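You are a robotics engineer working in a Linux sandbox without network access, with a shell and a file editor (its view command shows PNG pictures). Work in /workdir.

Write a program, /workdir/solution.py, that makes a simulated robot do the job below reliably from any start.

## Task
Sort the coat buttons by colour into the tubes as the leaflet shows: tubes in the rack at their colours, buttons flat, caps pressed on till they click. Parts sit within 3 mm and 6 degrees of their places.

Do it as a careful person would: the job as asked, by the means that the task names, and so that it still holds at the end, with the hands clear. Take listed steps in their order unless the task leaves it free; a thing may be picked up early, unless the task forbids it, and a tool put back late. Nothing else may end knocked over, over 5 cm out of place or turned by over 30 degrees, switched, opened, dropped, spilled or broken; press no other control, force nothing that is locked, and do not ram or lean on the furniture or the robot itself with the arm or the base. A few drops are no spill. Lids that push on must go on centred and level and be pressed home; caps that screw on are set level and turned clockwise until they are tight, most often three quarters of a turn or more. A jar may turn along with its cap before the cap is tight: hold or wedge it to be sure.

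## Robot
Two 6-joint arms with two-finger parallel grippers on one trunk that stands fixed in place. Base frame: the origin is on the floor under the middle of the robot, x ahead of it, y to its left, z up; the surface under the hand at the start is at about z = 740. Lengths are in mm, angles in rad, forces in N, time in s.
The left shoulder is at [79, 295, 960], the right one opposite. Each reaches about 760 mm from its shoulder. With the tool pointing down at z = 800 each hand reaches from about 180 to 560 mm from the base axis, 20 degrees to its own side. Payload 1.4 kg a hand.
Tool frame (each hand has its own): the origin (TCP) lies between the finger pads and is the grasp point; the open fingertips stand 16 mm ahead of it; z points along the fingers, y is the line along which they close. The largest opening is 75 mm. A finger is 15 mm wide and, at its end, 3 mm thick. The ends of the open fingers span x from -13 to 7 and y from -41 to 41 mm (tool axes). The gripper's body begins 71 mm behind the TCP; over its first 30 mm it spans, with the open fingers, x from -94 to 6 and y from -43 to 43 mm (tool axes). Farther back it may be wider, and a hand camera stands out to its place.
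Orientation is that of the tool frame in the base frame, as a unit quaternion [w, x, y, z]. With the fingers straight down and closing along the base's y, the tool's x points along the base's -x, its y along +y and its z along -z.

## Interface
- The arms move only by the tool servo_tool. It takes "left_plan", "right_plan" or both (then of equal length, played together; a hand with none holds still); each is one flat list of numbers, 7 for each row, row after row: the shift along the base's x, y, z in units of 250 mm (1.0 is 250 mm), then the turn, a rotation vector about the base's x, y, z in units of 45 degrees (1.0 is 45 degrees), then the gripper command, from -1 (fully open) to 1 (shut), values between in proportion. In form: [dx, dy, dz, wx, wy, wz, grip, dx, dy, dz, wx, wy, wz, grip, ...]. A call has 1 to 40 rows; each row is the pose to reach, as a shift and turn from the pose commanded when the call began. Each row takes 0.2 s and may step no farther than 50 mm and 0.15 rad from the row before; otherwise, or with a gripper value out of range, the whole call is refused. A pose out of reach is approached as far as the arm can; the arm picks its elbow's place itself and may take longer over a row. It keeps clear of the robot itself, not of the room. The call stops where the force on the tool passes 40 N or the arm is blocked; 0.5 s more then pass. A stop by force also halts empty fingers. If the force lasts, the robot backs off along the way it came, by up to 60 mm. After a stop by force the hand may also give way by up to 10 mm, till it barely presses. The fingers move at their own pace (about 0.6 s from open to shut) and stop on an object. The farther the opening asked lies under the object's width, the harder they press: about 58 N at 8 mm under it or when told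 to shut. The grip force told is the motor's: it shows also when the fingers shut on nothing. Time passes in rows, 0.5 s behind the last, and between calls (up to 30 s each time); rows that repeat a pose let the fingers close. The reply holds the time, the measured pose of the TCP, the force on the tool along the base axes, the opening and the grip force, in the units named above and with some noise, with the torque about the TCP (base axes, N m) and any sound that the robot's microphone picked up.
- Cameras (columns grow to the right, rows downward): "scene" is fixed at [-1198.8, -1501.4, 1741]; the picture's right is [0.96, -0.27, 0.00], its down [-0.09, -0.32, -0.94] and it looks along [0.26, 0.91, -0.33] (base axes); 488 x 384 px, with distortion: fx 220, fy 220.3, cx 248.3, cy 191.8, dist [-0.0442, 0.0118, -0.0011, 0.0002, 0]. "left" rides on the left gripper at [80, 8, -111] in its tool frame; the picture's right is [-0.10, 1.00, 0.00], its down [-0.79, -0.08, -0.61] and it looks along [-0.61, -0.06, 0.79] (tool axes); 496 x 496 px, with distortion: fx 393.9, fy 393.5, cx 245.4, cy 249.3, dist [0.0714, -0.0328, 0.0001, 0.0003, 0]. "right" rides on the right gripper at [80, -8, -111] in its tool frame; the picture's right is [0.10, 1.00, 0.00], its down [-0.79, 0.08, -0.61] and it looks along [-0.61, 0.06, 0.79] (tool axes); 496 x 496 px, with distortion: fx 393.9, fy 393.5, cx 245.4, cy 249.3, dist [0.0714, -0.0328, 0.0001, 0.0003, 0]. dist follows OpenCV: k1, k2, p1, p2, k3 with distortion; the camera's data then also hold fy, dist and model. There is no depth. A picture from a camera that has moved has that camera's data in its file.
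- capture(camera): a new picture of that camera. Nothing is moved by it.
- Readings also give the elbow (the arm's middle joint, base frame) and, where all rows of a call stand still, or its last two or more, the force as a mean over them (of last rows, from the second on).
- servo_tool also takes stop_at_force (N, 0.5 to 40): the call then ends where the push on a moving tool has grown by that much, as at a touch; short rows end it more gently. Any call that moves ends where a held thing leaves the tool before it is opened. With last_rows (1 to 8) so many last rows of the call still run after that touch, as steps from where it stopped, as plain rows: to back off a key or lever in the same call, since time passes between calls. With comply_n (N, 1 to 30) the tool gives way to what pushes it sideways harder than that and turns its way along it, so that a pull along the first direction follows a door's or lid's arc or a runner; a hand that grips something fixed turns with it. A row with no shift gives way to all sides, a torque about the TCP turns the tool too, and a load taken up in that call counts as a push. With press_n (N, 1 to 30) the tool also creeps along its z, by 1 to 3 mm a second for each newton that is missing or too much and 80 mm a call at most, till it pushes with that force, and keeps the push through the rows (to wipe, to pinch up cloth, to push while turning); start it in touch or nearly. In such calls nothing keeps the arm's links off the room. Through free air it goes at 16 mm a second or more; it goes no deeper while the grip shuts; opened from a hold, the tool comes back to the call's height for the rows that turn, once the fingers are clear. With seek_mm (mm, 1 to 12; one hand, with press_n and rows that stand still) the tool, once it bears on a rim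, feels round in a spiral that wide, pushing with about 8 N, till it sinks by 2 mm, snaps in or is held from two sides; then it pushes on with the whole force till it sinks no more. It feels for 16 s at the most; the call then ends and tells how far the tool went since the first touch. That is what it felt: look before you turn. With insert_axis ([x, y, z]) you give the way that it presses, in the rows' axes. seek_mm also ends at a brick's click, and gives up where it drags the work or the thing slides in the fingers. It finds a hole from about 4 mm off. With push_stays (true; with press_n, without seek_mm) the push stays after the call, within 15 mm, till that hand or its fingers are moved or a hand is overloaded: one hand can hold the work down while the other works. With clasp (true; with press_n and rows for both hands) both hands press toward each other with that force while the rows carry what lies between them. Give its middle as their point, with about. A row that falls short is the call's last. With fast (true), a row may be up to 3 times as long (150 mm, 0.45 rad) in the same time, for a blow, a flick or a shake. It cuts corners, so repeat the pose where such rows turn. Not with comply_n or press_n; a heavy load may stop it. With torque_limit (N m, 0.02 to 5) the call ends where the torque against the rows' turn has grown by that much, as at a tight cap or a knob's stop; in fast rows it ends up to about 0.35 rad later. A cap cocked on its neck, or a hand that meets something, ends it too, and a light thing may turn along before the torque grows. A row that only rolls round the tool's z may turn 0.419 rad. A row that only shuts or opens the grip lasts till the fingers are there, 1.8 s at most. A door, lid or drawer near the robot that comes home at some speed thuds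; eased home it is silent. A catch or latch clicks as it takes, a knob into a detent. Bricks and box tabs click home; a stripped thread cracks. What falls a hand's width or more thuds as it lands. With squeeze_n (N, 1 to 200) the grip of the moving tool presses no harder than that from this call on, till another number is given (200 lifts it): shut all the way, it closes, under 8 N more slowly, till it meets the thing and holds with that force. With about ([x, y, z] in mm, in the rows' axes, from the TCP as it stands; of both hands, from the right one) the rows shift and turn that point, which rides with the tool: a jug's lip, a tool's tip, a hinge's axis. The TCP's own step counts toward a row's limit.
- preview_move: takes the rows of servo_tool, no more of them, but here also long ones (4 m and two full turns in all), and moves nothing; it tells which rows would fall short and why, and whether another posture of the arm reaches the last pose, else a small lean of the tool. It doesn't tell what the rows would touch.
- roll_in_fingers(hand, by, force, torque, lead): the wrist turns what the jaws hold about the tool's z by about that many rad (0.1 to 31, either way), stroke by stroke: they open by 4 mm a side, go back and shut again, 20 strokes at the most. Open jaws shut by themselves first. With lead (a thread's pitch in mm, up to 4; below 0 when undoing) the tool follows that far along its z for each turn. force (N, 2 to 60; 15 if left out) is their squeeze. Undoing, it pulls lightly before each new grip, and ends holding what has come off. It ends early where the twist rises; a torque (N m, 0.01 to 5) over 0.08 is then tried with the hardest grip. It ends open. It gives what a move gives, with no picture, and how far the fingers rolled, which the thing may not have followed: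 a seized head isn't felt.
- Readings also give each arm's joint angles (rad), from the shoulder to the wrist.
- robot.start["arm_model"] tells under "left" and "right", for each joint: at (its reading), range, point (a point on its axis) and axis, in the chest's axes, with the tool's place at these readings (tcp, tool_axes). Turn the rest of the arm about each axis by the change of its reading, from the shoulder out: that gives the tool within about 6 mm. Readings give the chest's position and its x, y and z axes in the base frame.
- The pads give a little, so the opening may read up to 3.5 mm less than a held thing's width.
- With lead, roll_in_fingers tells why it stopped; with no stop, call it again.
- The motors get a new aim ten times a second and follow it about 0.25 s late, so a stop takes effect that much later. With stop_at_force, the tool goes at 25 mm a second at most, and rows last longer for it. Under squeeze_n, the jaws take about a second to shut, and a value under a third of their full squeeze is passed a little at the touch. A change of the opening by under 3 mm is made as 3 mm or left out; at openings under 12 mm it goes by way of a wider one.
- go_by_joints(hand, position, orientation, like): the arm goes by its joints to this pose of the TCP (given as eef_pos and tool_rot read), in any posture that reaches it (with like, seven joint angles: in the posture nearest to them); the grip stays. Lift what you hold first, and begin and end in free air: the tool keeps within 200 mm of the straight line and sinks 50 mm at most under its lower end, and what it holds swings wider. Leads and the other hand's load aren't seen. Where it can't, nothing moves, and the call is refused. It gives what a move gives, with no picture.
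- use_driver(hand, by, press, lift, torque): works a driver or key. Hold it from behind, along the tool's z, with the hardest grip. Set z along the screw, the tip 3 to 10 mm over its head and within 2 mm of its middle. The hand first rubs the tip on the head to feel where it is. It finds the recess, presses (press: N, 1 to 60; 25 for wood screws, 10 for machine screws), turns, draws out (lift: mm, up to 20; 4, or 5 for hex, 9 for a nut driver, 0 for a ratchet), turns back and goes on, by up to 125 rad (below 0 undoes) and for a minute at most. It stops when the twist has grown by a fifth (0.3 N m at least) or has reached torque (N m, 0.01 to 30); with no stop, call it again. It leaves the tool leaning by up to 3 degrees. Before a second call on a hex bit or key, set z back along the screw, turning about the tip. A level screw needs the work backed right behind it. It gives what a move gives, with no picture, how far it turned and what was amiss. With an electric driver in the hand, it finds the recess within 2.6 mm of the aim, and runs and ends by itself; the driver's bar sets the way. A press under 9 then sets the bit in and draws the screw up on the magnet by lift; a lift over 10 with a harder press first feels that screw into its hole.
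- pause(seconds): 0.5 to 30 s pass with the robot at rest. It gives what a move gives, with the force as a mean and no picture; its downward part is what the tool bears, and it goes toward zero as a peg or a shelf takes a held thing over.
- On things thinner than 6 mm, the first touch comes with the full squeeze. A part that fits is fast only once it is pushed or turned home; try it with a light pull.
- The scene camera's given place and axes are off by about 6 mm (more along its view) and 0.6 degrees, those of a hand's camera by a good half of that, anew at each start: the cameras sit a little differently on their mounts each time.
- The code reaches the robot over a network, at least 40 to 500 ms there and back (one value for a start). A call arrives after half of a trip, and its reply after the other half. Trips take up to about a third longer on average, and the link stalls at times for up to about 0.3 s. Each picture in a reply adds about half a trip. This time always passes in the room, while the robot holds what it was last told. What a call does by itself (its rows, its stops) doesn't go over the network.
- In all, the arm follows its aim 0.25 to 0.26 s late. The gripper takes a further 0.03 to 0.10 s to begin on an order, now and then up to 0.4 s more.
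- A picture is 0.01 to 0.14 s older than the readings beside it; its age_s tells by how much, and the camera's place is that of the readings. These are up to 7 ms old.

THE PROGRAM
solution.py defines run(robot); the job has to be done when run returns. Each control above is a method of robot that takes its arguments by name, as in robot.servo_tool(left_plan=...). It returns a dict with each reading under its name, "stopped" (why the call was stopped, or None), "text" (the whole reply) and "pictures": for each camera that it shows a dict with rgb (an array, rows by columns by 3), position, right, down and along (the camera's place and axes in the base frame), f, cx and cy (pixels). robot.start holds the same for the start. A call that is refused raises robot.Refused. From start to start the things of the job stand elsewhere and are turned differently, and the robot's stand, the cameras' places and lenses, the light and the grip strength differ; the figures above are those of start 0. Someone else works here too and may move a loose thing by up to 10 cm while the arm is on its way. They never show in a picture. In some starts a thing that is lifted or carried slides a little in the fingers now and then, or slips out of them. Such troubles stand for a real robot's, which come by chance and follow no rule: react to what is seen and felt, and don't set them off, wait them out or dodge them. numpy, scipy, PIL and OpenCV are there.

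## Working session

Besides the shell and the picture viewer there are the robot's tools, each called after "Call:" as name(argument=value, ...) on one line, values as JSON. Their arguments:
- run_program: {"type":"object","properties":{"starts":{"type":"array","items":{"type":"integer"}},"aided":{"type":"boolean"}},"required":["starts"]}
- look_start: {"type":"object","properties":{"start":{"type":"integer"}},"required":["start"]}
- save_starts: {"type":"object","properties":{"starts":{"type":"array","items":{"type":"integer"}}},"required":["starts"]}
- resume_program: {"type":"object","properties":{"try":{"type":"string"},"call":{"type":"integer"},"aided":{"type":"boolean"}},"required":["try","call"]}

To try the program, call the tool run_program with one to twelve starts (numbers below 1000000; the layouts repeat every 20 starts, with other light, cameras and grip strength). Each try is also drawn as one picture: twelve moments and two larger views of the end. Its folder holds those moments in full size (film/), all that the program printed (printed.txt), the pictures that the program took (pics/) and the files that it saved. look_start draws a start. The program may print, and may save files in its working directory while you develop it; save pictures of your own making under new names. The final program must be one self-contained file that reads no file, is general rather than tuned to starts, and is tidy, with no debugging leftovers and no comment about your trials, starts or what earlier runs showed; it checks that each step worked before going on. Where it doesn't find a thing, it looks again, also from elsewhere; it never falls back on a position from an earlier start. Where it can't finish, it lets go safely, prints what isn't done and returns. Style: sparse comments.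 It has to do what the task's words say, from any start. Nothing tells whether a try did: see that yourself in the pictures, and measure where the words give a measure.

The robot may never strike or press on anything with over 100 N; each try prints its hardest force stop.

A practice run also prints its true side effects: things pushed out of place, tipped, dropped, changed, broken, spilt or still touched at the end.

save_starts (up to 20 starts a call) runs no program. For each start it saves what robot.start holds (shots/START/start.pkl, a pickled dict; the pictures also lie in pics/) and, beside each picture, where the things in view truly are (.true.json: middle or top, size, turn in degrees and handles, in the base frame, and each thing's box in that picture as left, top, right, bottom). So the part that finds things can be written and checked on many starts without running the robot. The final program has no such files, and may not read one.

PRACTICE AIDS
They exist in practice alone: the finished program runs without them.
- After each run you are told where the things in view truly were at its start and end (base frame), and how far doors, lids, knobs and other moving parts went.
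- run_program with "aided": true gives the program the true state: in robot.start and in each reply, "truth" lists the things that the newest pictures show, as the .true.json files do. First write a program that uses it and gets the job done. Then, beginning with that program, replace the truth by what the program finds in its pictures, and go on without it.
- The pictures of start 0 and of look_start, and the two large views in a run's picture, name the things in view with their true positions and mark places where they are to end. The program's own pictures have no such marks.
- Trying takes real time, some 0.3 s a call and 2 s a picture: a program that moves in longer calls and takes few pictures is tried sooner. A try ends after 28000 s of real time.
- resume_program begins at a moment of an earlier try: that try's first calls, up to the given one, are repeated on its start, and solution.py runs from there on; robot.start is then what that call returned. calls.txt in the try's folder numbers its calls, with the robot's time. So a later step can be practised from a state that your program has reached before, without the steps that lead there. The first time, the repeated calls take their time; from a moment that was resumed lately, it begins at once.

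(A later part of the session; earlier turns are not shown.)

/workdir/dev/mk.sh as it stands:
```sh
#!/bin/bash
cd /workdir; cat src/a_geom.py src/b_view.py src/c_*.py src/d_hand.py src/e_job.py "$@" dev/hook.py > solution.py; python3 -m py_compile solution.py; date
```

```bash
cd /workdir; sed -n 1,360p src/e_job.py
```

```text
def grip_pose(t, heading, pitch):
    """The pose that has the fingers' ends about the point t: nearer their low corner when they lean."""
    R = attitude(heading, pitch)
    return t - R @ np.array([1.5 + 3 * np.clip(pitch / 0.35, -1, 1), 0, 16]), R


class Job:
    # x, y to the hand's own side, z, heading and pitch of the poses from which the table is looked over
    SURVEY = [(250, 300, 985, 0, 0), (310, 250, 1020, 0, 0.15), (300, 350, 1020, 0, 0.13), (410, 300, 1020, 0, 0.2),
              (265, 240, 1000, -0.1, -0.15), (400, 190, 1020, -0.2, 0.2), (490, 260, 950, 0, 0.35),
              (265, 380, 1000, 0.2, -0.15), (420, 390, 1000, 0, 0.2), (490, 370, 950, 0.1, 0.35),
              (290, 110, 1000, -0.6, 0.05), (400, 70, 1000, -0.5, 0.2)]
    SWINGS = [0] + [side * 0.3 * k for k in range(1, 7) for side in (1, -1)]
    PITCHES = sorted(np.arange(-8, 23) * 0.04, key=lambda pitch: max(pitch, -2.5 * pitch))

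    def __init__(self, robot):
        self.robot, self.calibration = robot, Calibration()
        self.left, self.right = self.hands = [Hand(robot, name, self.calibration) for name in ("left", "right")]
        self.loose = []
        self.in_rack = {}  # colour: how many buttons its tube holds
        self.capped, self.clicked = set(), set()
        self.failures = Counter()
        self.doubts = []

    # The rack

    def hole(self, colour, rack=None):
        t, R = rack or self.calibration.rack()
        return t + R @ HOLES[colour] - UP * HOLE_DEPTH

    def load_hulls(self, hand, view):
        p, R = view.tool
        return [hand.held.kind.hull(p + R @ hand.held.t, R @ hand.held.R)] if hand.held else []

    def see_rack(self, hand, view, widely=False):
        """Find the rack in this view and learn from it; gives its pose as this view has it, or None."""
        t, R, H = self.calibration.predict(hand, view)
        hidden = self.load_hulls(hand, view)
        if widely:
            score, guess, yaw = search_rack(view)
            if score < 0.3:
                return None
            fit = fit_rack_widely(view, guess, yaw, view.without(hidden, 5))
        else:
            hidden += [CAP.hull(self.hole(c, (t, R)) + UP * z, R) for c in self.in_rack for z in (12, 25)]
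            prior = H @ self.calibration.P @ H.T + spread(1.5, 1.5, 1, 0.006, 0.006, 0.008)
            fit = Fit(view, rack_model, t, R, prior, start=10, free=view.without(hidden, 3))
            if fit.share < 0.8:
                nudged = Fit(view, rack_model, t, R, prior + spread(8, 8, 0, 0, 0, 0.08), 14, view.without(hidden, 3))
                if nudged.share > max(0.75, fit.share + 0.1):
                    fit = nudged
                    self.calibration.loosen_rack()
                    dbg('print', text='  rack nudged')  #dbg
        dbg('rack', count=fit.count, share=fit.share, dt=fit.t - t, dr=np.degrees(rotvec(fit.R @ R.T)))  #dbg
        if fit.count < 40 or fit.share < 0.65 or not labels_agree(view, fit.t, fit.R):
            return None
        if widely and not (self.calibration.P[-1, -1] < 0.5 and norm(fit.t - t) < 45 and not hand.calibrated):
            self.calibration.forget_rack(fit.t, np.arctan2(fit.R[1, 0], fit.R[0, 0]))
        self.calibration.update(hand, view, fit)
        p, Q = view.p, view.R
        hand.place_view(view)
        return view.p + view.R @ Q.T @ (fit.t - p), view.R @ Q.T @ fit.R

    def view_from(self, hand, target, distance, pitch, swing=0.0):
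        for more in np.arange(0, 0.7, 0.06):
            p, R = hand.viewpoint(target, distance, pitch + more, swing)
            if hand.posture(p, R) is not None:
                self.travel(hand, p, R)
                return hand.look()
        return None

    def look_over(self, hand, x, y, z, heading, pitch):
        """A view from high up; y and the heading count toward the hand's own side."""
        p, R = np.array([x, hand.side * y, z], float), attitude(hand.side * heading, pitch)
        for _ in range(12):
            if hand.posture(p, R, elbow=0.3) is not None:
                break
            p = p - rot(UP * hand.bearing(p)) @ [6, 0, 6]
        self.travel(hand, p, R)
        view = hand.look()
        view.free = view.without(self.load_hulls(hand, view), 5)
        return view

    def find_rack(self, hand):
        for x, y in ((335, 85), (270, 130), (400, 110), (300, 0)):
            view = self.look_over(hand, x, y, 1025, -0.66, 0.19)
            if not hand.calibrated:
                hand.white = table_white(view)
                view.image /= np.float32(hand.white / view.white)
            score, t, _ = search_rack(view)
            view = score > 0.2 and self.view_from(hand, t, 300, 0)
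            if view and self.see_rack(hand, view, widely=True):
                return
        raise Trouble("the rack is not to be seen")

    def calibrate(self, hand):
        for pose in self.SURVEY:
            if not hand.mount_shift.any():
                hand.find_fingertips(self.look_over(hand, *pose))
        self.find_rack(hand)
        for distance, pitch, swing in ((250, 0.5, 0), (240, 0.15, 0.7), (240, 0.15, -0.7), (190, 0.3, 0)):
            view = self.view_from(hand, self.calibration.rack()[0], distance, pitch, swing)
            if view and not self.see_rack(hand, view):
                self.find_rack(hand)
        hand.calibrated = True

    # Moving about

    def lowest(self, hand, p, R):
        """Height of the lowest point of the hand and its load in this pose."""
        return p[2] + min(R[2] @ point for point in (TIP, TIP - [9, 0, 0], hand.focus()))

    def raised(self, hand, p, R):
        """The pose lifted to the carrying height, and drawn in where the arm is too short for that."""
        p = p + UP * max(0, CARRY_Z - self.lowest(hand, p, R))
        for _ in range(10):
            if hand.solve(p, R, hand.guess(p)) is not None:
                break
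            p = p - rot(UP * hand.bearing(p)) @ [4, 0, 0]
        return p, R

    def check(self, hand, stopped):
        if hand.held and hand.width < 2 * hand.held.kind.radius - 8:
            part, hand.held = hand.held, None
            dbg('slip', hand=hand)  #dbg
            raise Trouble(f"the {part} slipped out of the fingers")
        if stopped:
            raise Trouble(f"the {hand.name} arm was stopped: {stopped}")

    def go(self, hand, *waypoints):
        self.check(hand, hand.move(*waypoints, rest=1))

    def step(self, hand, p, R, stride=8.0):
        self.check(hand, hand.step(p, R, stride))

    def lift(self, hand):
        p, R = hand.forward(hand.q_goal)[:2]
        if self.lowest(hand, p, R) < CARRY_Z - 8:
            p, R = self.raised(hand, p, R)
            stopped = hand.move((p, R), rest=1)
            if stopped == "out of reach":
                stopped = hand.move((p - rot(UP * hand.bearing(p)) @ [30, 0, 0], R), rest=1)
            self.check(hand, stopped)
        if not hand.aim_known:
            hand.renew_aim()

    def make_way_for(self, hand):
        other = self.hands[1 - hand.index]
        if not other.parked:
            self.park(other)

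    def travel(self, hand, p, R):
        """Go to a pose, crossing the table high enough to clear all that stands on it."""
        self.make_way_for(hand)
        hand.parked = False
        self.lift(hand)
        self.go(hand, self.raised(hand, p, R))
        if self.lowest(hand, p, R) < CARRY_Z - 1:
            self.step(hand, p, R, stride=20.0)

    def park(self, hand):
        self.lift(hand)
        self.go(hand, (np.array([200.0, hand.side * 450, 985]), attitude(hand.side * 0.8, 0)))
        hand.parked = True

    def come_down(self, hand, p, R, within, height):
        """Near a pose from above, staying the higher the farther off it the hand is; tells whether it got there."""
        path = []  #dbg
        for _ in range(16):
            miss = hand.miss(p, R)
            path.append((norm(miss[:2]), miss[2], hand.bearing_down()))  #dbg
            if (norm(miss[:2]) < within and abs(miss[2]) < height) or hand.touch() > 4.5:
                break
            above = max(0.45 * (miss[2] - 4), min(norm(miss[:2]) - 2 * within, 8), 0)
            self.step(hand, p + UP * above, R)
        dbg('path', name='down', path=path)  #dbg
        miss = hand.miss(p, R)
        return norm(miss[:2]) < 1.5 * within and abs(miss[2]) < 1.6 * height

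    def sink(self, hand, p, R, depth, within, newtons):
        """Step down the upright line through p, to this depth or until the hand bears on something."""
        heights = []
        path = []  #dbg
        for _ in range(30):
            miss = hand.miss(p, R)
            off, height = norm(miss[:2]), miss[2]
            heights.append(height)
            path.append((*(miss @ rot(UP * heading_of(R))), hand.bearing_down()))  #dbg
            stalled = len(heights) > 2 and heights[-3] - height < 0.9
            if height < -depth or (height < 0 and off > within + 2) or (stalled and hand.touch() > newtons):
                break
            centred = height < 0 or off < within + 0.25 * height
            self.step(hand, p + UP * (height - 2 if centred else max(height, 2.5)), R)
            if hand.miss(p, R)[2] < height - 1.5:
                hand.drags.append(hand.bearing_down())
        dbg('path', name='sink', path=path)  #dbg
        return hand.miss(p, R)

    # Loose parts

    def to_do(self, kind):
        if kind is BUTTON:
            return sum(BUTTON_COUNT.values()) - sum(self.in_rack.values())
        return len(COLOURS) - len(self.in_rack if kind is TUBE else self.capped)

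    def over_rack(self, t, margin):
        origin, R = self.calibration.rack()
        return (np.abs((t - origin) @ R)[:2] < np.array(RACK_HALF) + margin).all()

    def note_sighting(self, part):
        known = next((old for old in self.loose if old.kind is part.kind and old.may_be(part.colour)
                      and norm((old.t - part.t)[:2]) < 14), None)
        if known is None:
            self.loose.append(part)
            return
        known.sightings += 1
        known.t = known.t + (part.t - known.t) / known.sightings
        if part.colour == "yellow":
            known.colour = "yellow"

    def survey(self, hand, kinds):
        """Look over one side of the table, until all that is left to do has been seen from two viewpoints."""
        for x, y, z, heading, pitch in self.SURVEY:
            if all(sum(part.kind is kind and part.sightings > 1 for part in self.loose) >= self.to_do(kind)
                   for kind in kinds):
                break
            view = self.look_over(hand, x, y, z, heading, pitch)
            middle = view.p + rot(UP * hand.side * heading) @ [220, 0, 0]
            for kind in kinds:
                for part in find_parts(view, kind, middle, 230, [TRAY_Z]):
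                    if not self.over_rack(part.t, 5):
                        self.note_sighting(part)
        dbg('print', text='loose ' + ', '.join(f'{p.colour[:2]}{p.kind.name[0]}{p.sightings} {p.t[0]:.0f} {p.t[1]:.0f}' for p in self.loose if p.kind in kinds))  #dbg

    def candidates(self, kind, colour):
        """Loose parts that may be the one wanted, the likeliest first; the table is looked over when none is left."""
        def listed(sightings):
            while True:
                parts = [p for p in self.loose if p.kind is kind and p.may_be(colour) and p.sightings >= sightings]
                if not parts:
                    return
                yield min(parts, key=lambda part: (part.sightings < 2, part.colour != colour))

        yield from listed(2)
        kinds = (BUTTON,) if kind is BUTTON else (TUBE, CAP)
        for part in self.loose:
            part.sightings *= part.kind not in kinds
        for hand in self.hands[::1 if kind is BUTTON else -1]:
            self.survey(hand, kinds)
            yield from listed(1)

    def free_spot(self, legs):
        """A bare place on the table that these hands reach with these pitches, or None."""
        hand = legs[0][0]
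        for x, y, heading in ((290, 60, -0.5), (350, 120, -0.5), (270, 160, -0.6), (380, 20, -0.5)):
            view = self.look_over(hand, x, y, 1010, heading, 0.1)
            spots = [t for t, room in plain_table(view, np.array([400.0, 0]))
                     if room > 38 and t[0] > 255 and not self.over_rack(t, 45)]
            dbg('spots', spots=spots)  #dbg
            spots.sort(key=lambda t: max(norm(t - h.chain.shoulder) for h, _ in legs))
            for t in spots[::len(spots) // 25 + 1]:
                if all(any(self.approaches(h, t, pitch)) for h, pitch in legs):
                    return t
        return None

    # Taking a part

    def camera_clears(self, hand, p, R, t):
        """Whether the camera stays above the rack and the loose parts, and sees the point t past the stand."""
        eye = p + R @ hand.told_mount[0]
        tops = [part.t[2] + part.kind.height for part in self.loose if norm((part.t - eye)[:2]) < 55]
        in_sight = (t[0] - 22 - eye[0]) * (eye[2] - STAND_Z) > (STAND_X - eye[0]) * (eye[2] - t[2]) or eye[0] > STAND_X
        return in_sight and eye[2] - 35 > max(tops + [RACK_Z + 33 if self.over_rack(eye, 30) else TRAY_Z + 8])

    def approaches(self, hand, t, pitch, elbow=None, below=8.0):
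        """Headings in which the fingers can come down to the point t, each with its postures high and low."""
        elbow = elbow or 1.05 - 0.7 * max(pitch, 0)
        for swing in self.SWINGS:
            heading = hand.bearing(t) + swing
            p, R = grip_pose(t, heading, pitch)
            low = hand.posture(p - UP * below, R, elbow + 0.3 * min(1.5, abs(swing)))
            high = None if low is None else hand.posture(p + UP * (CARRY_Z + 10 - t[2]), R, elbow - 0.25)
            if high is not None and self.camera_clears(hand, p, R, t):
                yield heading, high, low

    def heading_to(self, hand, t, pitch, fits=lambda heading: True, elbow=None):
        self.make_way_for(hand)
        return next((heading for heading, high, low in self.approaches(hand, t, pitch, elbow)
                     if fits(heading) and hand.can_follow([high, low])), None)

    def nearest_first(self, t):
        return sorted(self.hands, key=lambda hand: norm(t - hand.chain.shoulder))

    def easiest(self, t):
        """The hand that reaches the point t with the least lean of the fingers, and that pitch."""
        hands = self.nearest_first(t)
        return next(((hand, pitch) for pitch in self.PITCHES for hand in hands if any(self.approaches(hand, t, pitch))),
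                    (hands[0], self.PITCHES[-1]))

    def plan(self, part, goal):
        """The hand, the heading and the least pitch with which a part can be taken and set down level; or None."""
        def room_for_fingers(heading):
            across = attitude(heading, 0)[:, 1] * (part.kind.radius + 8)
            others = [other for other in self.loose if other.sightings > 1
                      and norm((other.t - part.t)[:2]) > other.kind.radius + part.kind.radius - 6]
            return all(abs(np.sin(heading - blocked)) > 0.5 for blocked in part.blocked) and all(
                norm((part.t + side * across - other.t)[:2]) > other.kind.radius + 8 for side in (1, -1) for other in others)

        start, end = (t + UP * part.kind.grip_height for t in (part.t, goal))
        for pitch in self.PITCHES:
            for hand in self.nearest_first(part.t):
                if all(any(self.approaches(hand, t, pitch)) for t in (start, end)):
                    heading = self.heading_to(hand, start, pitch, room_for_fingers)
                    if heading is not None and self.heading_to(hand, end, pitch) is not None:
                        return hand, heading, pitch
        return None

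    def see_again(self, hand, part):
        """Renew a part's place from a close picture and tell its colour; one that is gone is forgotten."""
        view = hand.look()
        if part.kind is BUTTON:
            t = locate_button(view, part.t, np.eye(3), reach=(20, 20))
            colour = None if t is None else colour_of(view, BUTTON, t)
        else:
            found = find_parts(view, part.kind, part.t, 22, part.base + np.arange(-9, 10, 3), play=3.0)
            t, colour = (found[0].t, found[0].colour) if found else (None, None)
        dbg('print', text=f'  see {part} ' + (f'{colour} {t - part.t} z {t[2]:.1f}' if colour else 'GONE'))  #dbg
        if colour:
            part.t = t
        else:
            self.loose.remove(part)
        return colour

    def feel_floor(self, hand, part, p, R):
        """Touch down beside a button, as pictures don't tell its height finely enough; tells whether that worked."""
        for _ in range(3):
            self.come_down(hand, p + UP * 7, R, within=1.8, height=2.0)
            self.sink(hand, p, R, depth=11, within=2.0, newtons=2.0)
            if hand.touch() > 2.0:
                break
        floor, push = self.lowest(hand, *hand.pose()), hand.touch()
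        dbg('print', text=f'  floor {floor - part.t[2]:.1f}')  #dbg
        if abs(floor - part.base) > 10:
            return False
        part.t[2] = floor
        seen = self.see_again(hand, part)
        part.t[2] += 0.2 * push  # the arm gives a little more under the touch than it reads
        hand.relax()
        return bool(seen)

    def take(self, part, colour, hand, heading, pitch):
        """Grip a part, if a close look shows it there and of this colour; tells whether it did."""
        def pose(height):
            return grip_pose(part.t + UP * height, heading, pitch)

        kind = part.kind
        dbg('print', text=f'pick {part} {hand.name} pitch {np.degrees(pitch):.0f} swing {heading - hand.bearing(part.t):.1f}')  #dbg
        hand.set_jaws(2 * kind.radius + 12)
```

```bash
cd /workdir; sed -n 361,710p src/e_job.py; cat dev/hook.py; cat dev/sum.py dev/show.py dev/lib.py
```

```text
        self.travel(hand, *pose(max(50, kind.height + 30)))
        part.colour, part.sure = self.see_again(hand, part), True
        if part.colour != colour:
            return False
        self.come_down(hand, *pose(max(15, kind.height + 7)), within=2.5, height=3.5)
        if not self.see_again(hand, part):
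            return False
        if not ((kind is not BUTTON or self.feel_floor(hand, part, *pose(0)))
                and self.come_down(hand, *pose(kind.grip_height), within=1.8, height=0.7 if kind is BUTTON else 1.5)):
            hand.relax()
            part.blocked = part.blocked[-1:] + [heading]
            raise Trouble(f"the fingers did not get down to the {part}")
        hand.jaws(0, rows=6, squeeze_n=kind.squeeze)
        dbg('print', text=f'  grip miss {hand.miss(*pose(kind.grip_height)) @ rot(UP * heading)} width {hand.width}')  #dbg
        too_low = kind is BUTTON and hand.miss(*pose(kind.grip_height))[2] < -1.3
        if too_low or not -4.5 < hand.width - 2 * kind.radius < 1.5:
            hand.jaws(2 * kind.radius + 12)
            part.blocked = part.blocked[-1:] + [heading] * (not too_low)
            raise Trouble(f"the {part} was not gripped well")
        self.loose.remove(part)
        p, R = hand.pose()
        hand.gripped, hand.source = (part.t - p) @ R * [1, 0, 1], part.t
        hand.held = Part(kind, colour, hand.gripped, R.T @ rot(UP * heading))
        return True

    def pick(self, kind, colour, goal):
        """Take a part. One that would need the fingers to lean far is handed on by way of the table."""
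        for part in self.candidates(kind, colour):
            plan = self.plan(part, goal)
            pitch = plan[2] if plan else np.inf
            legs = pitch > 0.5 and [self.easiest(t + UP * kind.grip_height) for t in (part.t, goal)]
            if legs and pitch > 0.1 + max(least for _, least in legs):
                spot = self.free_spot(legs)
                relay = spot is not None and self.plan(part, spot)
                dbg('print', text=f'relay {np.degrees(pitch):.0f} {spot}')  #dbg
                if relay and relay[2] < pitch - 0.1:
                    if not self.take(part, colour, *relay):
                        continue
                    part = self.put_down(relay[0], spot)
                    plan = self.plan(part, goal)
            if plan is None:
                dbg('print', text=f'no plan {part} {part.t}')  #dbg
                self.loose.remove(part)
            elif self.take(part, colour, *plan):
                return plan[0]
        raise Trouble(f"no loose {colour} {kind.name} is to be seen within reach")

    # Setting a part down

    def see_held_button(self, hand, view):
        """Note how far a button has rolled along the fingers' ends; its height in them is known from the touch."""
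        held, (p, R) = hand.held, view.tool
        t = locate_button(view, p + R @ hand.gripped, R @ held.R, reach=(9, 1))
        if t is not None:
            held.t = (t - p) @ R
        dbg('print', text=f'  held {(held.t - hand.gripped) @ held.R}')  #dbg

    def see_held(self, hand, view):
        """Note where a tube or cap is in the fingers; it may have slid or turned."""
        held, (p, R) = hand.held, view.tool
        axes, pads = np.kron(np.eye(2), R @ held.R), np.array([3.0, 0, 13])

        def fit(slide, turn, sigmas, start):
            turned = rot([0, turn, 0])
            t = p + R @ (pads + turned @ (hand.gripped - pads)) - UP * slide
            return Fit(view, held.kind.edges, t,
                       R @ turned @ held.R, axes @ spread(*sigmas) @ axes.T, start, faint=0.55)

        best = fit(0, 0, (1.2, 0.5, 1.2, 0.01, 0.012, 0.01), 3.5)
        dbg('print', text=f'  held {((best.t - p) @ R - hand.gripped) @ held.R} tilt {np.degrees(best.x[3:] @ R)[1]:.1f} share {best.share:.2f} seen {best.seen:.2f} w {hand.width}')  #dbg
        if best.share < 0.75:
            moved = max((fit(slide, turn, (3, 0.7, 3, 0.03, 0.15, 0.01), 7)
                         for slide in (0, 4) for turn in (0, -0.2, 0.2)), key=lambda f: f.count)
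            dbg('print', text=f'  wide {((moved.t - p) @ R - hand.gripped) @ held.R} tilt {np.degrees(rotvec(R.T @ moved.R @ held.R.T))} share {moved.share:.2f} n {best.count} {moved.count}')  #dbg
            if moved.count > 1.3 * best.count and moved.share > 0.6:
                best, hand.gripped, held.R = moved, (moved.t - p) @ R, R.T @ moved.R
        if best.share > 0.5:
            held.t = (best.t - p) @ R

    def see_tube(self, hand, view, colour, rack):
        return Fit(view, seated_tube_edges, self.hole(colour, rack), rack[1], spread(0.7, 0.7, 0.4, 0.015, 0.015, 0.001),
                   start=2.5, free=view.without(self.load_hulls(hand, view), 2))

    def level_pitch(self, hand):
        up = hand.held.R[:, 2]
        return np.arctan2(-up[0], -up[2])

    def aim(self, hand, colour):
        """Look at the load and its place; gives the middle of the hole's or tube's mouth, or None."""
        view = hand.look()
        rack = self.see_rack(hand, view)
        if rack is None:
            return None
        (self.see_held_button if hand.held.kind is BUTTON else self.see_held)(hand, view)
        mouth = self.hole(colour, rack) + UP * HOLE_DEPTH
        if hand.held.kind is not TUBE:
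            fit = self.see_tube(hand, view, colour, rack)
            dbg('print', text=f'  tube {fit.x[:3] @ rot(UP * heading_of(view.tool[1]))} tilt {np.degrees(fit.x[3:5])} share {fit.share:.2f} seen {fit.seen:.2f}') if fit.share < 0.75 or norm(fit.x[:2]) > 1 else None  #dbg
            mouth = fit.t + fit.R[:, 2] * TUBE.height
        dbg('aim', rel=view.tool[0] + view.tool[1] @ hand.held.t - mouth, heading=heading_of(view.tool[1]), pitch=pitch_of(view.tool[1]), kind=hand.held.kind.name, colour=colour, hole=self.hole(colour), truth=REC.truth)  #dbg
        dbg('print', text=f'  aim off {(view.tool[0] + view.tool[1] @ hand.held.t - mouth) @ rot(UP * heading_of(view.tool[1]))}')  #dbg
        return mouth

    def bring(self, hand, colour):
        """Carry the load to just above its place; gives the mouth's middle and the attitude that has the load level."""
        for _ in range(4):
            top, pitch = self.hole(colour) + UP * TUBE.height, self.level_pitch(hand)
            self.lift(hand)
            heading = self.heading_to(hand, top - UP * 14 * (hand.held.kind is TUBE), pitch, elbow=0.4)
            if heading is None:
                raise Trouble(f"the {hand.held} can't be set down level as it is held")
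            R = attitude(heading, pitch)
            self.travel(hand, top + UP * 25 - R @ hand.held.t, R)
            mouth = self.aim(hand, colour)
            if mouth is not None and abs(self.level_pitch(hand) - pitch) < hand.held.kind.tilt:
                self.come_down(hand, mouth + UP * 8 - R @ hand.held.t, R, within=2.0, height=3.0)
                mouth = self.aim(hand, colour)
            if mouth is None:
                self.find_rack(hand)
            elif abs(self.level_pitch(hand) - pitch) < hand.held.kind.tilt:
                return mouth, R
        raise Trouble(f"the place for the {hand.held} is not to be seen")

    def fit_in(self, hand, colour, depth, least, within):
        """Lower the load into or over its place, until a picture shows it at least so deep and so near the middle."""
        mouth = None
        for attempt in range(7):
            if mouth is None:
                mouth, R = self.bring(hand, colour)
            self.sink(hand, mouth - R @ hand.held.t, R, depth, within=0.7, newtons=1.5 + 0.3 * attempt)
            hand.relax()
            mouth = self.aim(hand, colour)
            if mouth is None or abs(self.level_pitch(hand) - pitch_of(R)) > hand.held.kind.tilt:
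                mouth = None
                continue
            p = mouth - R @ hand.held.t
            miss = hand.miss(p, R)
            if -miss[2] > least and norm(miss[:2]) < np.clip(0.9 - 0.55 * miss[2], 0.9, within) + 0.1 * attempt:
                return
            dbg('print', text='  NOT IN')  #dbg
            for _ in range(4):
                if hand.miss(p, R)[2] < 3:
                    self.step(hand, p + miss * [1, 1, 0] + UP * 5, R)
        raise Trouble(f"the {hand.held} does not go into its place")

    def let_go(self, hand):
        """Open the fingers and draw them up."""
        part, hand.held = hand.held, None
        hand.jaws(2 * part.kind.radius + 12)
        self.lift(hand)

    def put_down(self, hand, spot):
        """Stand the load on the table, as level as the arm allows; gives it as a loose part."""
        self.lift(hand)
        for pitch in sorted(np.r_[self.level_pitch(hand), self.PITCHES], key=lambda p: abs(p - self.level_pitch(hand))):
            heading = self.heading_to(hand, spot + UP * hand.held.kind.grip_height, pitch, elbow=0.35)
            if heading is not None:
                break
        else:
            raise Trouble(f"the {hand.held} can't be put down")
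        R = attitude(heading, pitch)
        p = spot - R @ hand.held.t
        self.travel(hand, p + UP * 35, R)
        self.come_down(hand, p + UP * 10, R, within=4.0, height=4.0)
        miss = self.sink(hand, p, R, depth=12, within=5.0, newtons=2.0)
        hand.relax()
        part = Part(hand.held.kind, hand.held.colour, spot + miss * [1, 1, 0])
        part.sure, part.sightings = True, 2
        self.loose.insert(0, part)
        self.let_go(hand)
        return part

    # The steps

    def inspect(self, hand, colour, attempt):
        """A view of a tube's place and the rack's pose in it: from where the hand is, then from elsewhere."""
        if attempt:
            view = self.view_from(hand, self.hole(colour) + UP * 20, 190, 0.1, swing=0.5 * (-1) ** attempt)
        else:
            view = hand.look()
        rack = view and self.see_rack(hand, view)
        if view and not rack:
            self.find_rack(hand)
        return view, rack

    def put_tube(self, colour):
        hand = self.pick(TUBE, colour, self.hole(colour))
        self.fit_in(hand, colour, depth=7, least=3, within=2.5)
        self.let_go(hand)
        self.in_rack[colour] = 0
        for attempt in range(3):
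            view, rack = self.inspect(hand, colour, attempt)
            fit = rack and self.see_tube(hand, view, colour, rack)
            dbg('print', text=fit and f'  check {fit.x[:3]} tilt {np.degrees(fit.x[3:5])} share {fit.share:.2f}')  #dbg
            dbg('truth', near=self.hole(colour))  #dbg
            if fit and fit.share > 0.55:
                return
        del self.in_rack[colour]
        raise Trouble(f"the {colour} tube does not stand in its hole")

    def count_buttons(self, hand, colour, expected):
        """How many buttons lie flat in a tube, by the height at which the top one's holes show; or None."""
        for attempt in range(3):
            view, rack = self.inspect(hand, colour, attempt)
            if rack:
                foot = self.see_tube(hand, view, colour, rack).t
                scores = [find_holes(view, foot + UP * (TUBE_FLOOR + BUTTON.height * k))[0] for k in range(4)]
                dbg('print', text=f'  count {expected} {np.array(scores) * 100}')  #dbg
                dbg('truth', near=self.hole(colour))  #dbg
                if scores[expected - 1] > max(0.05, 0.75 * max(scores)):
                    return expected
                if attempt and max(scores) > 0.12:
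                    return int(np.argmax(scores)) + 1
        return None

    def put_button(self, colour):
        hand = self.pick(BUTTON, colour, self.hole(colour) + UP * TUBE.height)
        self.fit_in(hand, colour, depth=4, least=-1.5, within=1.7)
        self.let_go(hand)
        self.in_rack[colour] += 1
        count = self.count_buttons(hand, colour, self.in_rack[colour])
        if count is None:
            self.doubts.append(f"a {colour} button was not seen lying flat in its tube")
        elif count < self.in_rack[colour]:
            self.in_rack[colour] = count
            raise Trouble(f"a {colour} button did not land in its tube")

    def put_cap(self, colour):
        hand = self.pick(CAP, colour, self.hole(colour) + UP * (TUBE.height - CAP_DEPTH))
        hand.heard = ""
        self.fit_in(hand, colour, depth=6, least=3.5, within=2.5)
        self.let_go(hand)
        self.capped.add(colour)
        if "snap" in hand.heard:
            self.clicked.add(colour)

    def press_approach(self, top):
        for pitch in np.arange(0.16, 0.9, 0.04):
            for hand in self.nearest_first(top):
                for heading, high, low in self.approaches(hand, top, pitch, elbow=0.55, below=0):
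                    self.make_way_for(hand)
                    push = rot(UP * heading) @ [min(0.3, 1.5 * (pitch - 0.16)), 0, -1]
                    if hand.can_follow([high, low, low + hand.yielding(low, 30 * push)]):
                        return hand, attitude(heading, pitch), push
        raise Trouble("a cap is out of reach")

    def press_cap(self, colour):
        hand, R, push = self.press_approach(self.hole(colour) + UP * (TUBE.height - CAP_DEPTH + CAP.height))
        dbg('print', text=f'press {colour} {hand.name} pitch {np.degrees(pitch_of(R)):.0f}')  #dbg
        hand.set_jaws(60)
        self.travel(hand, self.hole(colour) + UP * (TUBE.height + 35) - R @ TIP, R)
        view, rack = self.inspect(hand, colour, 0)
        if not rack:
            raise Trouble("the rack is not where it was")
        fit = Fit(view, CAP.edges, self.hole(colour, rack) + UP * (TUBE.height - CAP_DEPTH), np.eye(3),
                  spread(1.5, 1.5, 1.5, 0.06, 0.06, 0.001), start=5, faint=0.55)
        dbg('print', text=f'  cap {fit.x[:3] @ rot(UP * heading_of(R))} tilt {np.degrees(fit.x[3:5])} share {fit.share:.2f}')  #dbg
        if fit.share < 0.45 or norm(fit.x[:3]) > 2.8 or norm(fit.x[3:5]) > 0.07:
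            raise Trouble(f"the {colour} cap does not sit level on its tube")
        p = fit.t + UP * CAP.height - R @ TIP
        hand.jaws(0, rows=5, squeeze_n=20)
        self.come_down(hand, p + UP * 6, R, within=2.0, height=3.0)
        miss = self.sink(hand, p, R, depth=5, within=2.0, newtons=2.0)
        if abs(miss[2]) > 5 or norm(miss[:2]) > 4:
            hand.relax()
            raise Trouble(f"the {colour} cap was not felt at its place")
        q, start, hand.heard = hand.q, hand.pose()[0], ""
        for newtons in range(8, 32, 2):
            stopped = hand.drive([q + hand.yielding(q, newtons * push)], stride=10.0)
            ahead, aside, sunk = (hand.pose()[0] - start) @ rot(UP * heading_of(R))
            dbg('print', text=f'    {newtons} {ahead:.1f} {aside:.1f} {sunk:.1f} F {hand.force @ rot(UP * heading_of(R))}')  #dbg
            if stopped or "snap" in hand.heard or not -9 < ahead < 3.5 or abs(aside) > 3.5:
                break
        hand.q_goal = q
        hand.drive([q], stride=15.0)
        self.lift(hand)
        if "snap" not in hand.heard:
            raise Trouble(f"the {colour} cap did not click")
        self.clicked.add(colour)

    def open_steps(self):
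        """What is still to do, in the leaflet's order; a step is listed once the steps it needs are done."""
        tubes = [(self.put_tube, c) for c in COLOURS if c not in self.in_rack]
        buttons = [(self.put_button, c) for c in COLOURS if self.in_rack.get(c, 9) < BUTTON_COUNT[c]]
        caps = [(self.press_cap if c in self.capped else self.put_cap, c) for c in COLOURS
                if self.in_rack.get(c, 0) >= BUTTON_COUNT[c] and c not in self.clicked]
        return [step for step in tubes + buttons + caps if self.failures[step] < 5]

    def put_aside(self, hand):
        spot = self.free_spot([(hand, max(0, self.level_pitch(hand)))])
        self.put_down(hand, hand.source if spot is None else spot)

    def lower_in_place(self, hand):
        hand.relax()
        p, R = hand.pose()
        self.sink(hand, p, R, depth=60, within=8.0, newtons=2.0)
        self.sink(hand, hand.pose()[0], R, depth=60, within=8.0, newtons=2.0)

    def empty_hands(self):
        """Put what is held on a bare spot, else back where it was taken, else on whatever is below it."""
        for hand in self.hands:
            for way, *arguments in ((self.put_aside,), (self.put_down, hand.source), (self.lower_in_place,)):
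                if hand.held:
                    self.attempt(way, hand, *arguments)
            if hand.held:
                self.let_go(hand)

    def attempt(self, step, *arguments):
        """Tells whether the step went through."""
        try:
            step(*arguments)
            return True
        except (Trouble, self.robot.Refused) as trouble:
            print(f"Trouble: {trouble}")
            return False

    def prepare(self):
        for hand in self.hands:
            if not hand.calibrated:
                self.calibrate(hand)

    def take_step(self, step, colour):
        self.empty_hands()
        step(colour)

    def report(self):
        missing = [f"the {c} tube is not in the rack" for c in COLOURS if c not in self.in_rack]
        missing += [f"the {c} tube has {self.in_rack.get(c, 0)} of its {n} buttons" for c, n in BUTTON_COUNT.items()
                    if self.in_rack.get(c, 0) != n]
        missing += [f"the {c} cap has not clicked" for c in COLOURS if c not in self.clicked]
        print("Not done: " + "; ".join(missing + self.doubts) if missing or self.doubts else "Done.")

    def run(self):
        ready = any(self.attempt(self.prepare) for _ in range(3))
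        while ready and self.open_steps():
            step = self.open_steps()[0]
            self.failures[step] = 0 if self.attempt(self.take_step, *step) else self.failures[step] + 1
        self.attempt(self.empty_hands)
        self.attempt(self.look_over, self.left, 300, 130, 1020, -0.6, 0.15)
        self.report()


def run(robot):
    Job(robot).run()


import pickle as _pickle, os as _os
class _Rec:
    def __init__(s,robot):
        s._r=robot; s.start=robot.start; s.Refused=robot.Refused; s.log=[('start',{},robot.start)]; s.notes=[]; s.truth=robot.start.get('truth'); s.t=0; s.lines=[]; s.pics=0
    def __getattr__(s,name):
        f=getattr(s._r,name)
        def g(**kw):
            o=f(**kw); s.log.append((name,kw,o)); s.truth=o.get('truth',s.truth); s.t=o.get('t',s.t)
            if o.get('stopped'): s.lines.append(f'[{len(s.log)-1}] STOP {o["stopped"]}')
            for l in o['text'].split('\n'):
                if l.startswith('heard'): s.lines.append(f'[{len(s.log)-1}] HEARD {l}')
            return o
        return g
    def note(s,**kw): kw['call']=len(s.log)-1; s.notes.append(kw)
    def save(s):
        _pickle.dump((s.log,s.notes),open('log.pkl','wb')); open('dbg.txt','w').write('\n'.join(s.lines)+'\n')
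def dbg(what,**kw):
    out=lambda t:REC.lines.append(f'[{len(REC.log)-1}] {t}')
    if what=='print': out(kw['text'])
    elif what=='view':
        h,v=kw['hand'],kw['view']
        REC.note(tag='view',p=v.p,R=v.R,tool=v.tool,hand=h.name,w=h.width,white=h.white,free=np.packbits(v.free),rack=h.calibration.rack(),q=v.q,play=v.play,
                 held=h.held and (h.held.kind.name,h.held.colour,h.held.t.copy(),h.held.R.copy()))
    elif what=='path':
        P=np.array(kw['path']); REC.note(tag='path',**kw)
        if kw['name']=='sink': out('    sink '+' '.join(f'{r[2]:.1f}' for r in P)+f' | xy {P[-1,:2]} worst {np.abs(P[P[:,2]<1][:,:2]).max(0,initial=0)} N {P[-1,3]:.1f}')
        elif len(P)>9 or P[:,1].min()<-4 or P[:,2].max()>4.5: out(f'    down n {len(P)} low {P[:,1].min():.1f} end {P[-1]} maxN {P[:,2].max():.1f}')
    elif what=='slip': out(f"SLIP at {kw['hand'].pose()[0]}")
    elif what=='truth':
        out('  TRUTH '+'; '.join(f"{t['name'].split()[-1]} {' '.join(str(int(c)) for c in t['centre'])} t{t['tilt']}" for t in (REC.truth or []) if norm(np.array(t['centre'])[:2]-kw['near'][:2])<32 and 'rack' not in t['name']))
    else:
        REC.note(tag=what,**kw)
        if what=='rack' and (kw['share']<.85 or norm(kw['dt'])>2.5): out(f"  rack n {kw['count']} share {kw['share']:.2f} dt {kw['dt']} dr {kw['dr']}")
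_run=run; _print=print
def print(*a):
    REC.lines.append(f'[{len(REC.log)-1}] PRINT '+' '.join(map(str,a)))
def run(robot):
    global REC
    REC=_Rec(robot); np.set_printoptions(suppress=True,precision=1,linewidth=200,floatmode='fixed')
    try: _run(REC)
    finally: REC.save()
import sys,glob,pickle,re,numpy as np
for d in sorted(glob.glob(f'/workdir/runs/{sys.argv[1]}_start*'),key=lambda d:int(d.split('start')[-1])):
    try: L=open(d+'/dbg.txt').read().split('\n')
    except: print(d,'no dbg'); continue
    snaps=sum('HEARD' in l and 'snap' in l for l in L)
    bad=[l for l in L if re.search('TRUTH.* t([3-9]|[0-9][0-9]+)(;|$)',l)]
    print(d.split('/')[-1],'picks',sum(' pick ' in l for l in L),'relays',sum(' relay ' in l for l in L),'snaps',snaps,'notin',sum('NOT IN' in l for l in L),'wide',sum(' wide ' in l for l in L),'gone',sum('GONE' in l for l in L),'tilted',len(bad),re.sub(r"(; )?the \w+ cap has not clicked","",L[-2])[:130] if snaps==0 else L[-2][:130])
    out=[re.sub(r'PRINT Trouble: |HEARD ','',l)[:110] for l in L[:-2] if re.search('PRINT|STOP|HEARD|no plan',l) and 'snap' not in l]
    for l in out[:int(sys.argv[2]) if len(sys.argv)>2 else 8]: print('   ',l)
exec(open('dev/lib.py').read())
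# show.py size cols run:call[:crop] ...
size,cols=int(sys.argv[1]),int(sys.argv[2]); ims=[]; C={}
for a in sys.argv[3:]:
    r,c,*k=a.split(':'); V=C.get(r) or views(r,[int(b.split(':')[1]) for b in sys.argv[3:] if b.startswith(r+':')]); C[r]=V
    v=[v for v in V if v.call<=int(c)][-1]; im=np.uint8(v.rgb).copy()
    cs,_=cv2.findContours(v.free,cv2.RETR_LIST,cv2.CHAIN_APPROX_NONE); cv2.drawContours(im,cs,-1,(0,255,0),1)
    if k:
        u=v.project(v.tool[0]+v.tool[1]@[3,0,16]).astype(int); h=int(k[0]); im=np.pad(im,((h,h),(h,h),(0,0)))[u[1]:u[1]+2*h,u[0]:u[0]+2*h]
    im=cv2.resize(im,(size,size),interpolation=cv2.INTER_AREA if size<im.shape[0] else cv2.INTER_CUBIC); cv2.putText(im,f'{r[-7:]}:{v.call}',(3,14),0,.5,(255,0,0),1); ims.append(im)
sheet(ims,cols)
import pickle,glob,sys,os
os.chdir('/workdir')
exec(''.join(open(f).read() for f in ['src/a_geom.py','src/b_view.py']+sorted(glob.glob('src/c_*.py'))+['src/d_hand.py','src/e_job.py']))
dbg=lambda *a,**k:None
np.set_printoptions(suppress=True,precision=2,linewidth=200)
def views(run,calls=None):
    log,notes=pickle.load(open(f'runs/{run}/log.pkl','rb')); out=[]
    have=[n['call'] for n in notes if 'free' in n]; want=calls and {max([h for h in have if h<=c] or [0]) for c in calls}
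    for n in notes:
        if 'free' not in n or (want and n['call'] not in want): continue
        o=log[n['call']][2]; v=View(o['pictures'][n['hand']],n['white']); v.p,v.R,v.tool,v.free=n['p'],n['R'],n['tool'],n['free']
        v.free=v.free if v.free.ndim==2 else np.unpackbits(v.free)[:496*496].reshape(496,496); v.call=n['call']; v.n=n; v.truth=o.get('truth'); v.tag=n['tag']; v.run=run; out.append(v)
    return out
def crop(v,pt,half,scale,marks=(),gain=1.0):
    c=v.project(pt) if len(pt)==3 else np.array(pt,float)
    M=np.array([[scale,0,(half-c[0])*scale],[0,scale,(half-c[1])*scale]],float); n=int(2*half*scale)
    im=np.uint8(np.clip(cv2.warpAffine(v.rgb*gain,M,(n,n),flags=cv2.INTER_CUBIC),0,255))
    for uv,col in marks:
        for q in np.atleast_2d(uv)@M[:,:2].T+M[:,2]: cv2.circle(im,(int(round(q[0])),int(round(q[1]))),1,col,-1)
    return im[::-1,::-1].copy() if False else im
def sheet(ims,cols,out='dev/m0.png'):
    h=max(i.shape[0] for i in ims); w=max(i.shape[1] for i in ims)
    ims=[np.pad(i,((0,h-i.shape[0]),(0,w-i.shape[1]),(0,0))) for i in ims]+[np.zeros((h,w,3),np.uint8)]*(-len(ims)%cols)
    cv2.imwrite(out,np.vstack([np.hstack(ims[i:i+cols]) for i in range(0,len(ims),cols)])[...,::-1])
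def plots(groups,W=1500,H=230,out='dev/m0.png'):
    ims=[]
    for g in groups:
        im=np.full((H,W,3),255,np.uint8); lo,hi=min(np.min(a) for a in g),max(np.max(a) for a in g)
        for a,c in zip(g,[(255,0,0),(0,0,255),(0,150,0),(0,0,0)]):
            P=np.c_[np.linspace(40,W-5,len(a)),H-8-(np.array(a)-lo)/(hi-lo+1e-9)*(H-16)].astype(np.int32); cv2.polylines(im,[P],False,c,1,cv2.LINE_AA)
            for q in P: cv2.circle(im,tuple(map(int,q)),2,c,-1)
        cv2.putText(im,'%.0f'%hi,(0,14),0,.45,(0,0,0)); cv2.putText(im,'%.0f'%lo,(0,H-4),0,.45,(0,0,0)); ims.append(im)
    sheet(ims,1,out)
```

```bash
cd /workdir; dev/mk.sh
```

```text
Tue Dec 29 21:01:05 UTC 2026
```

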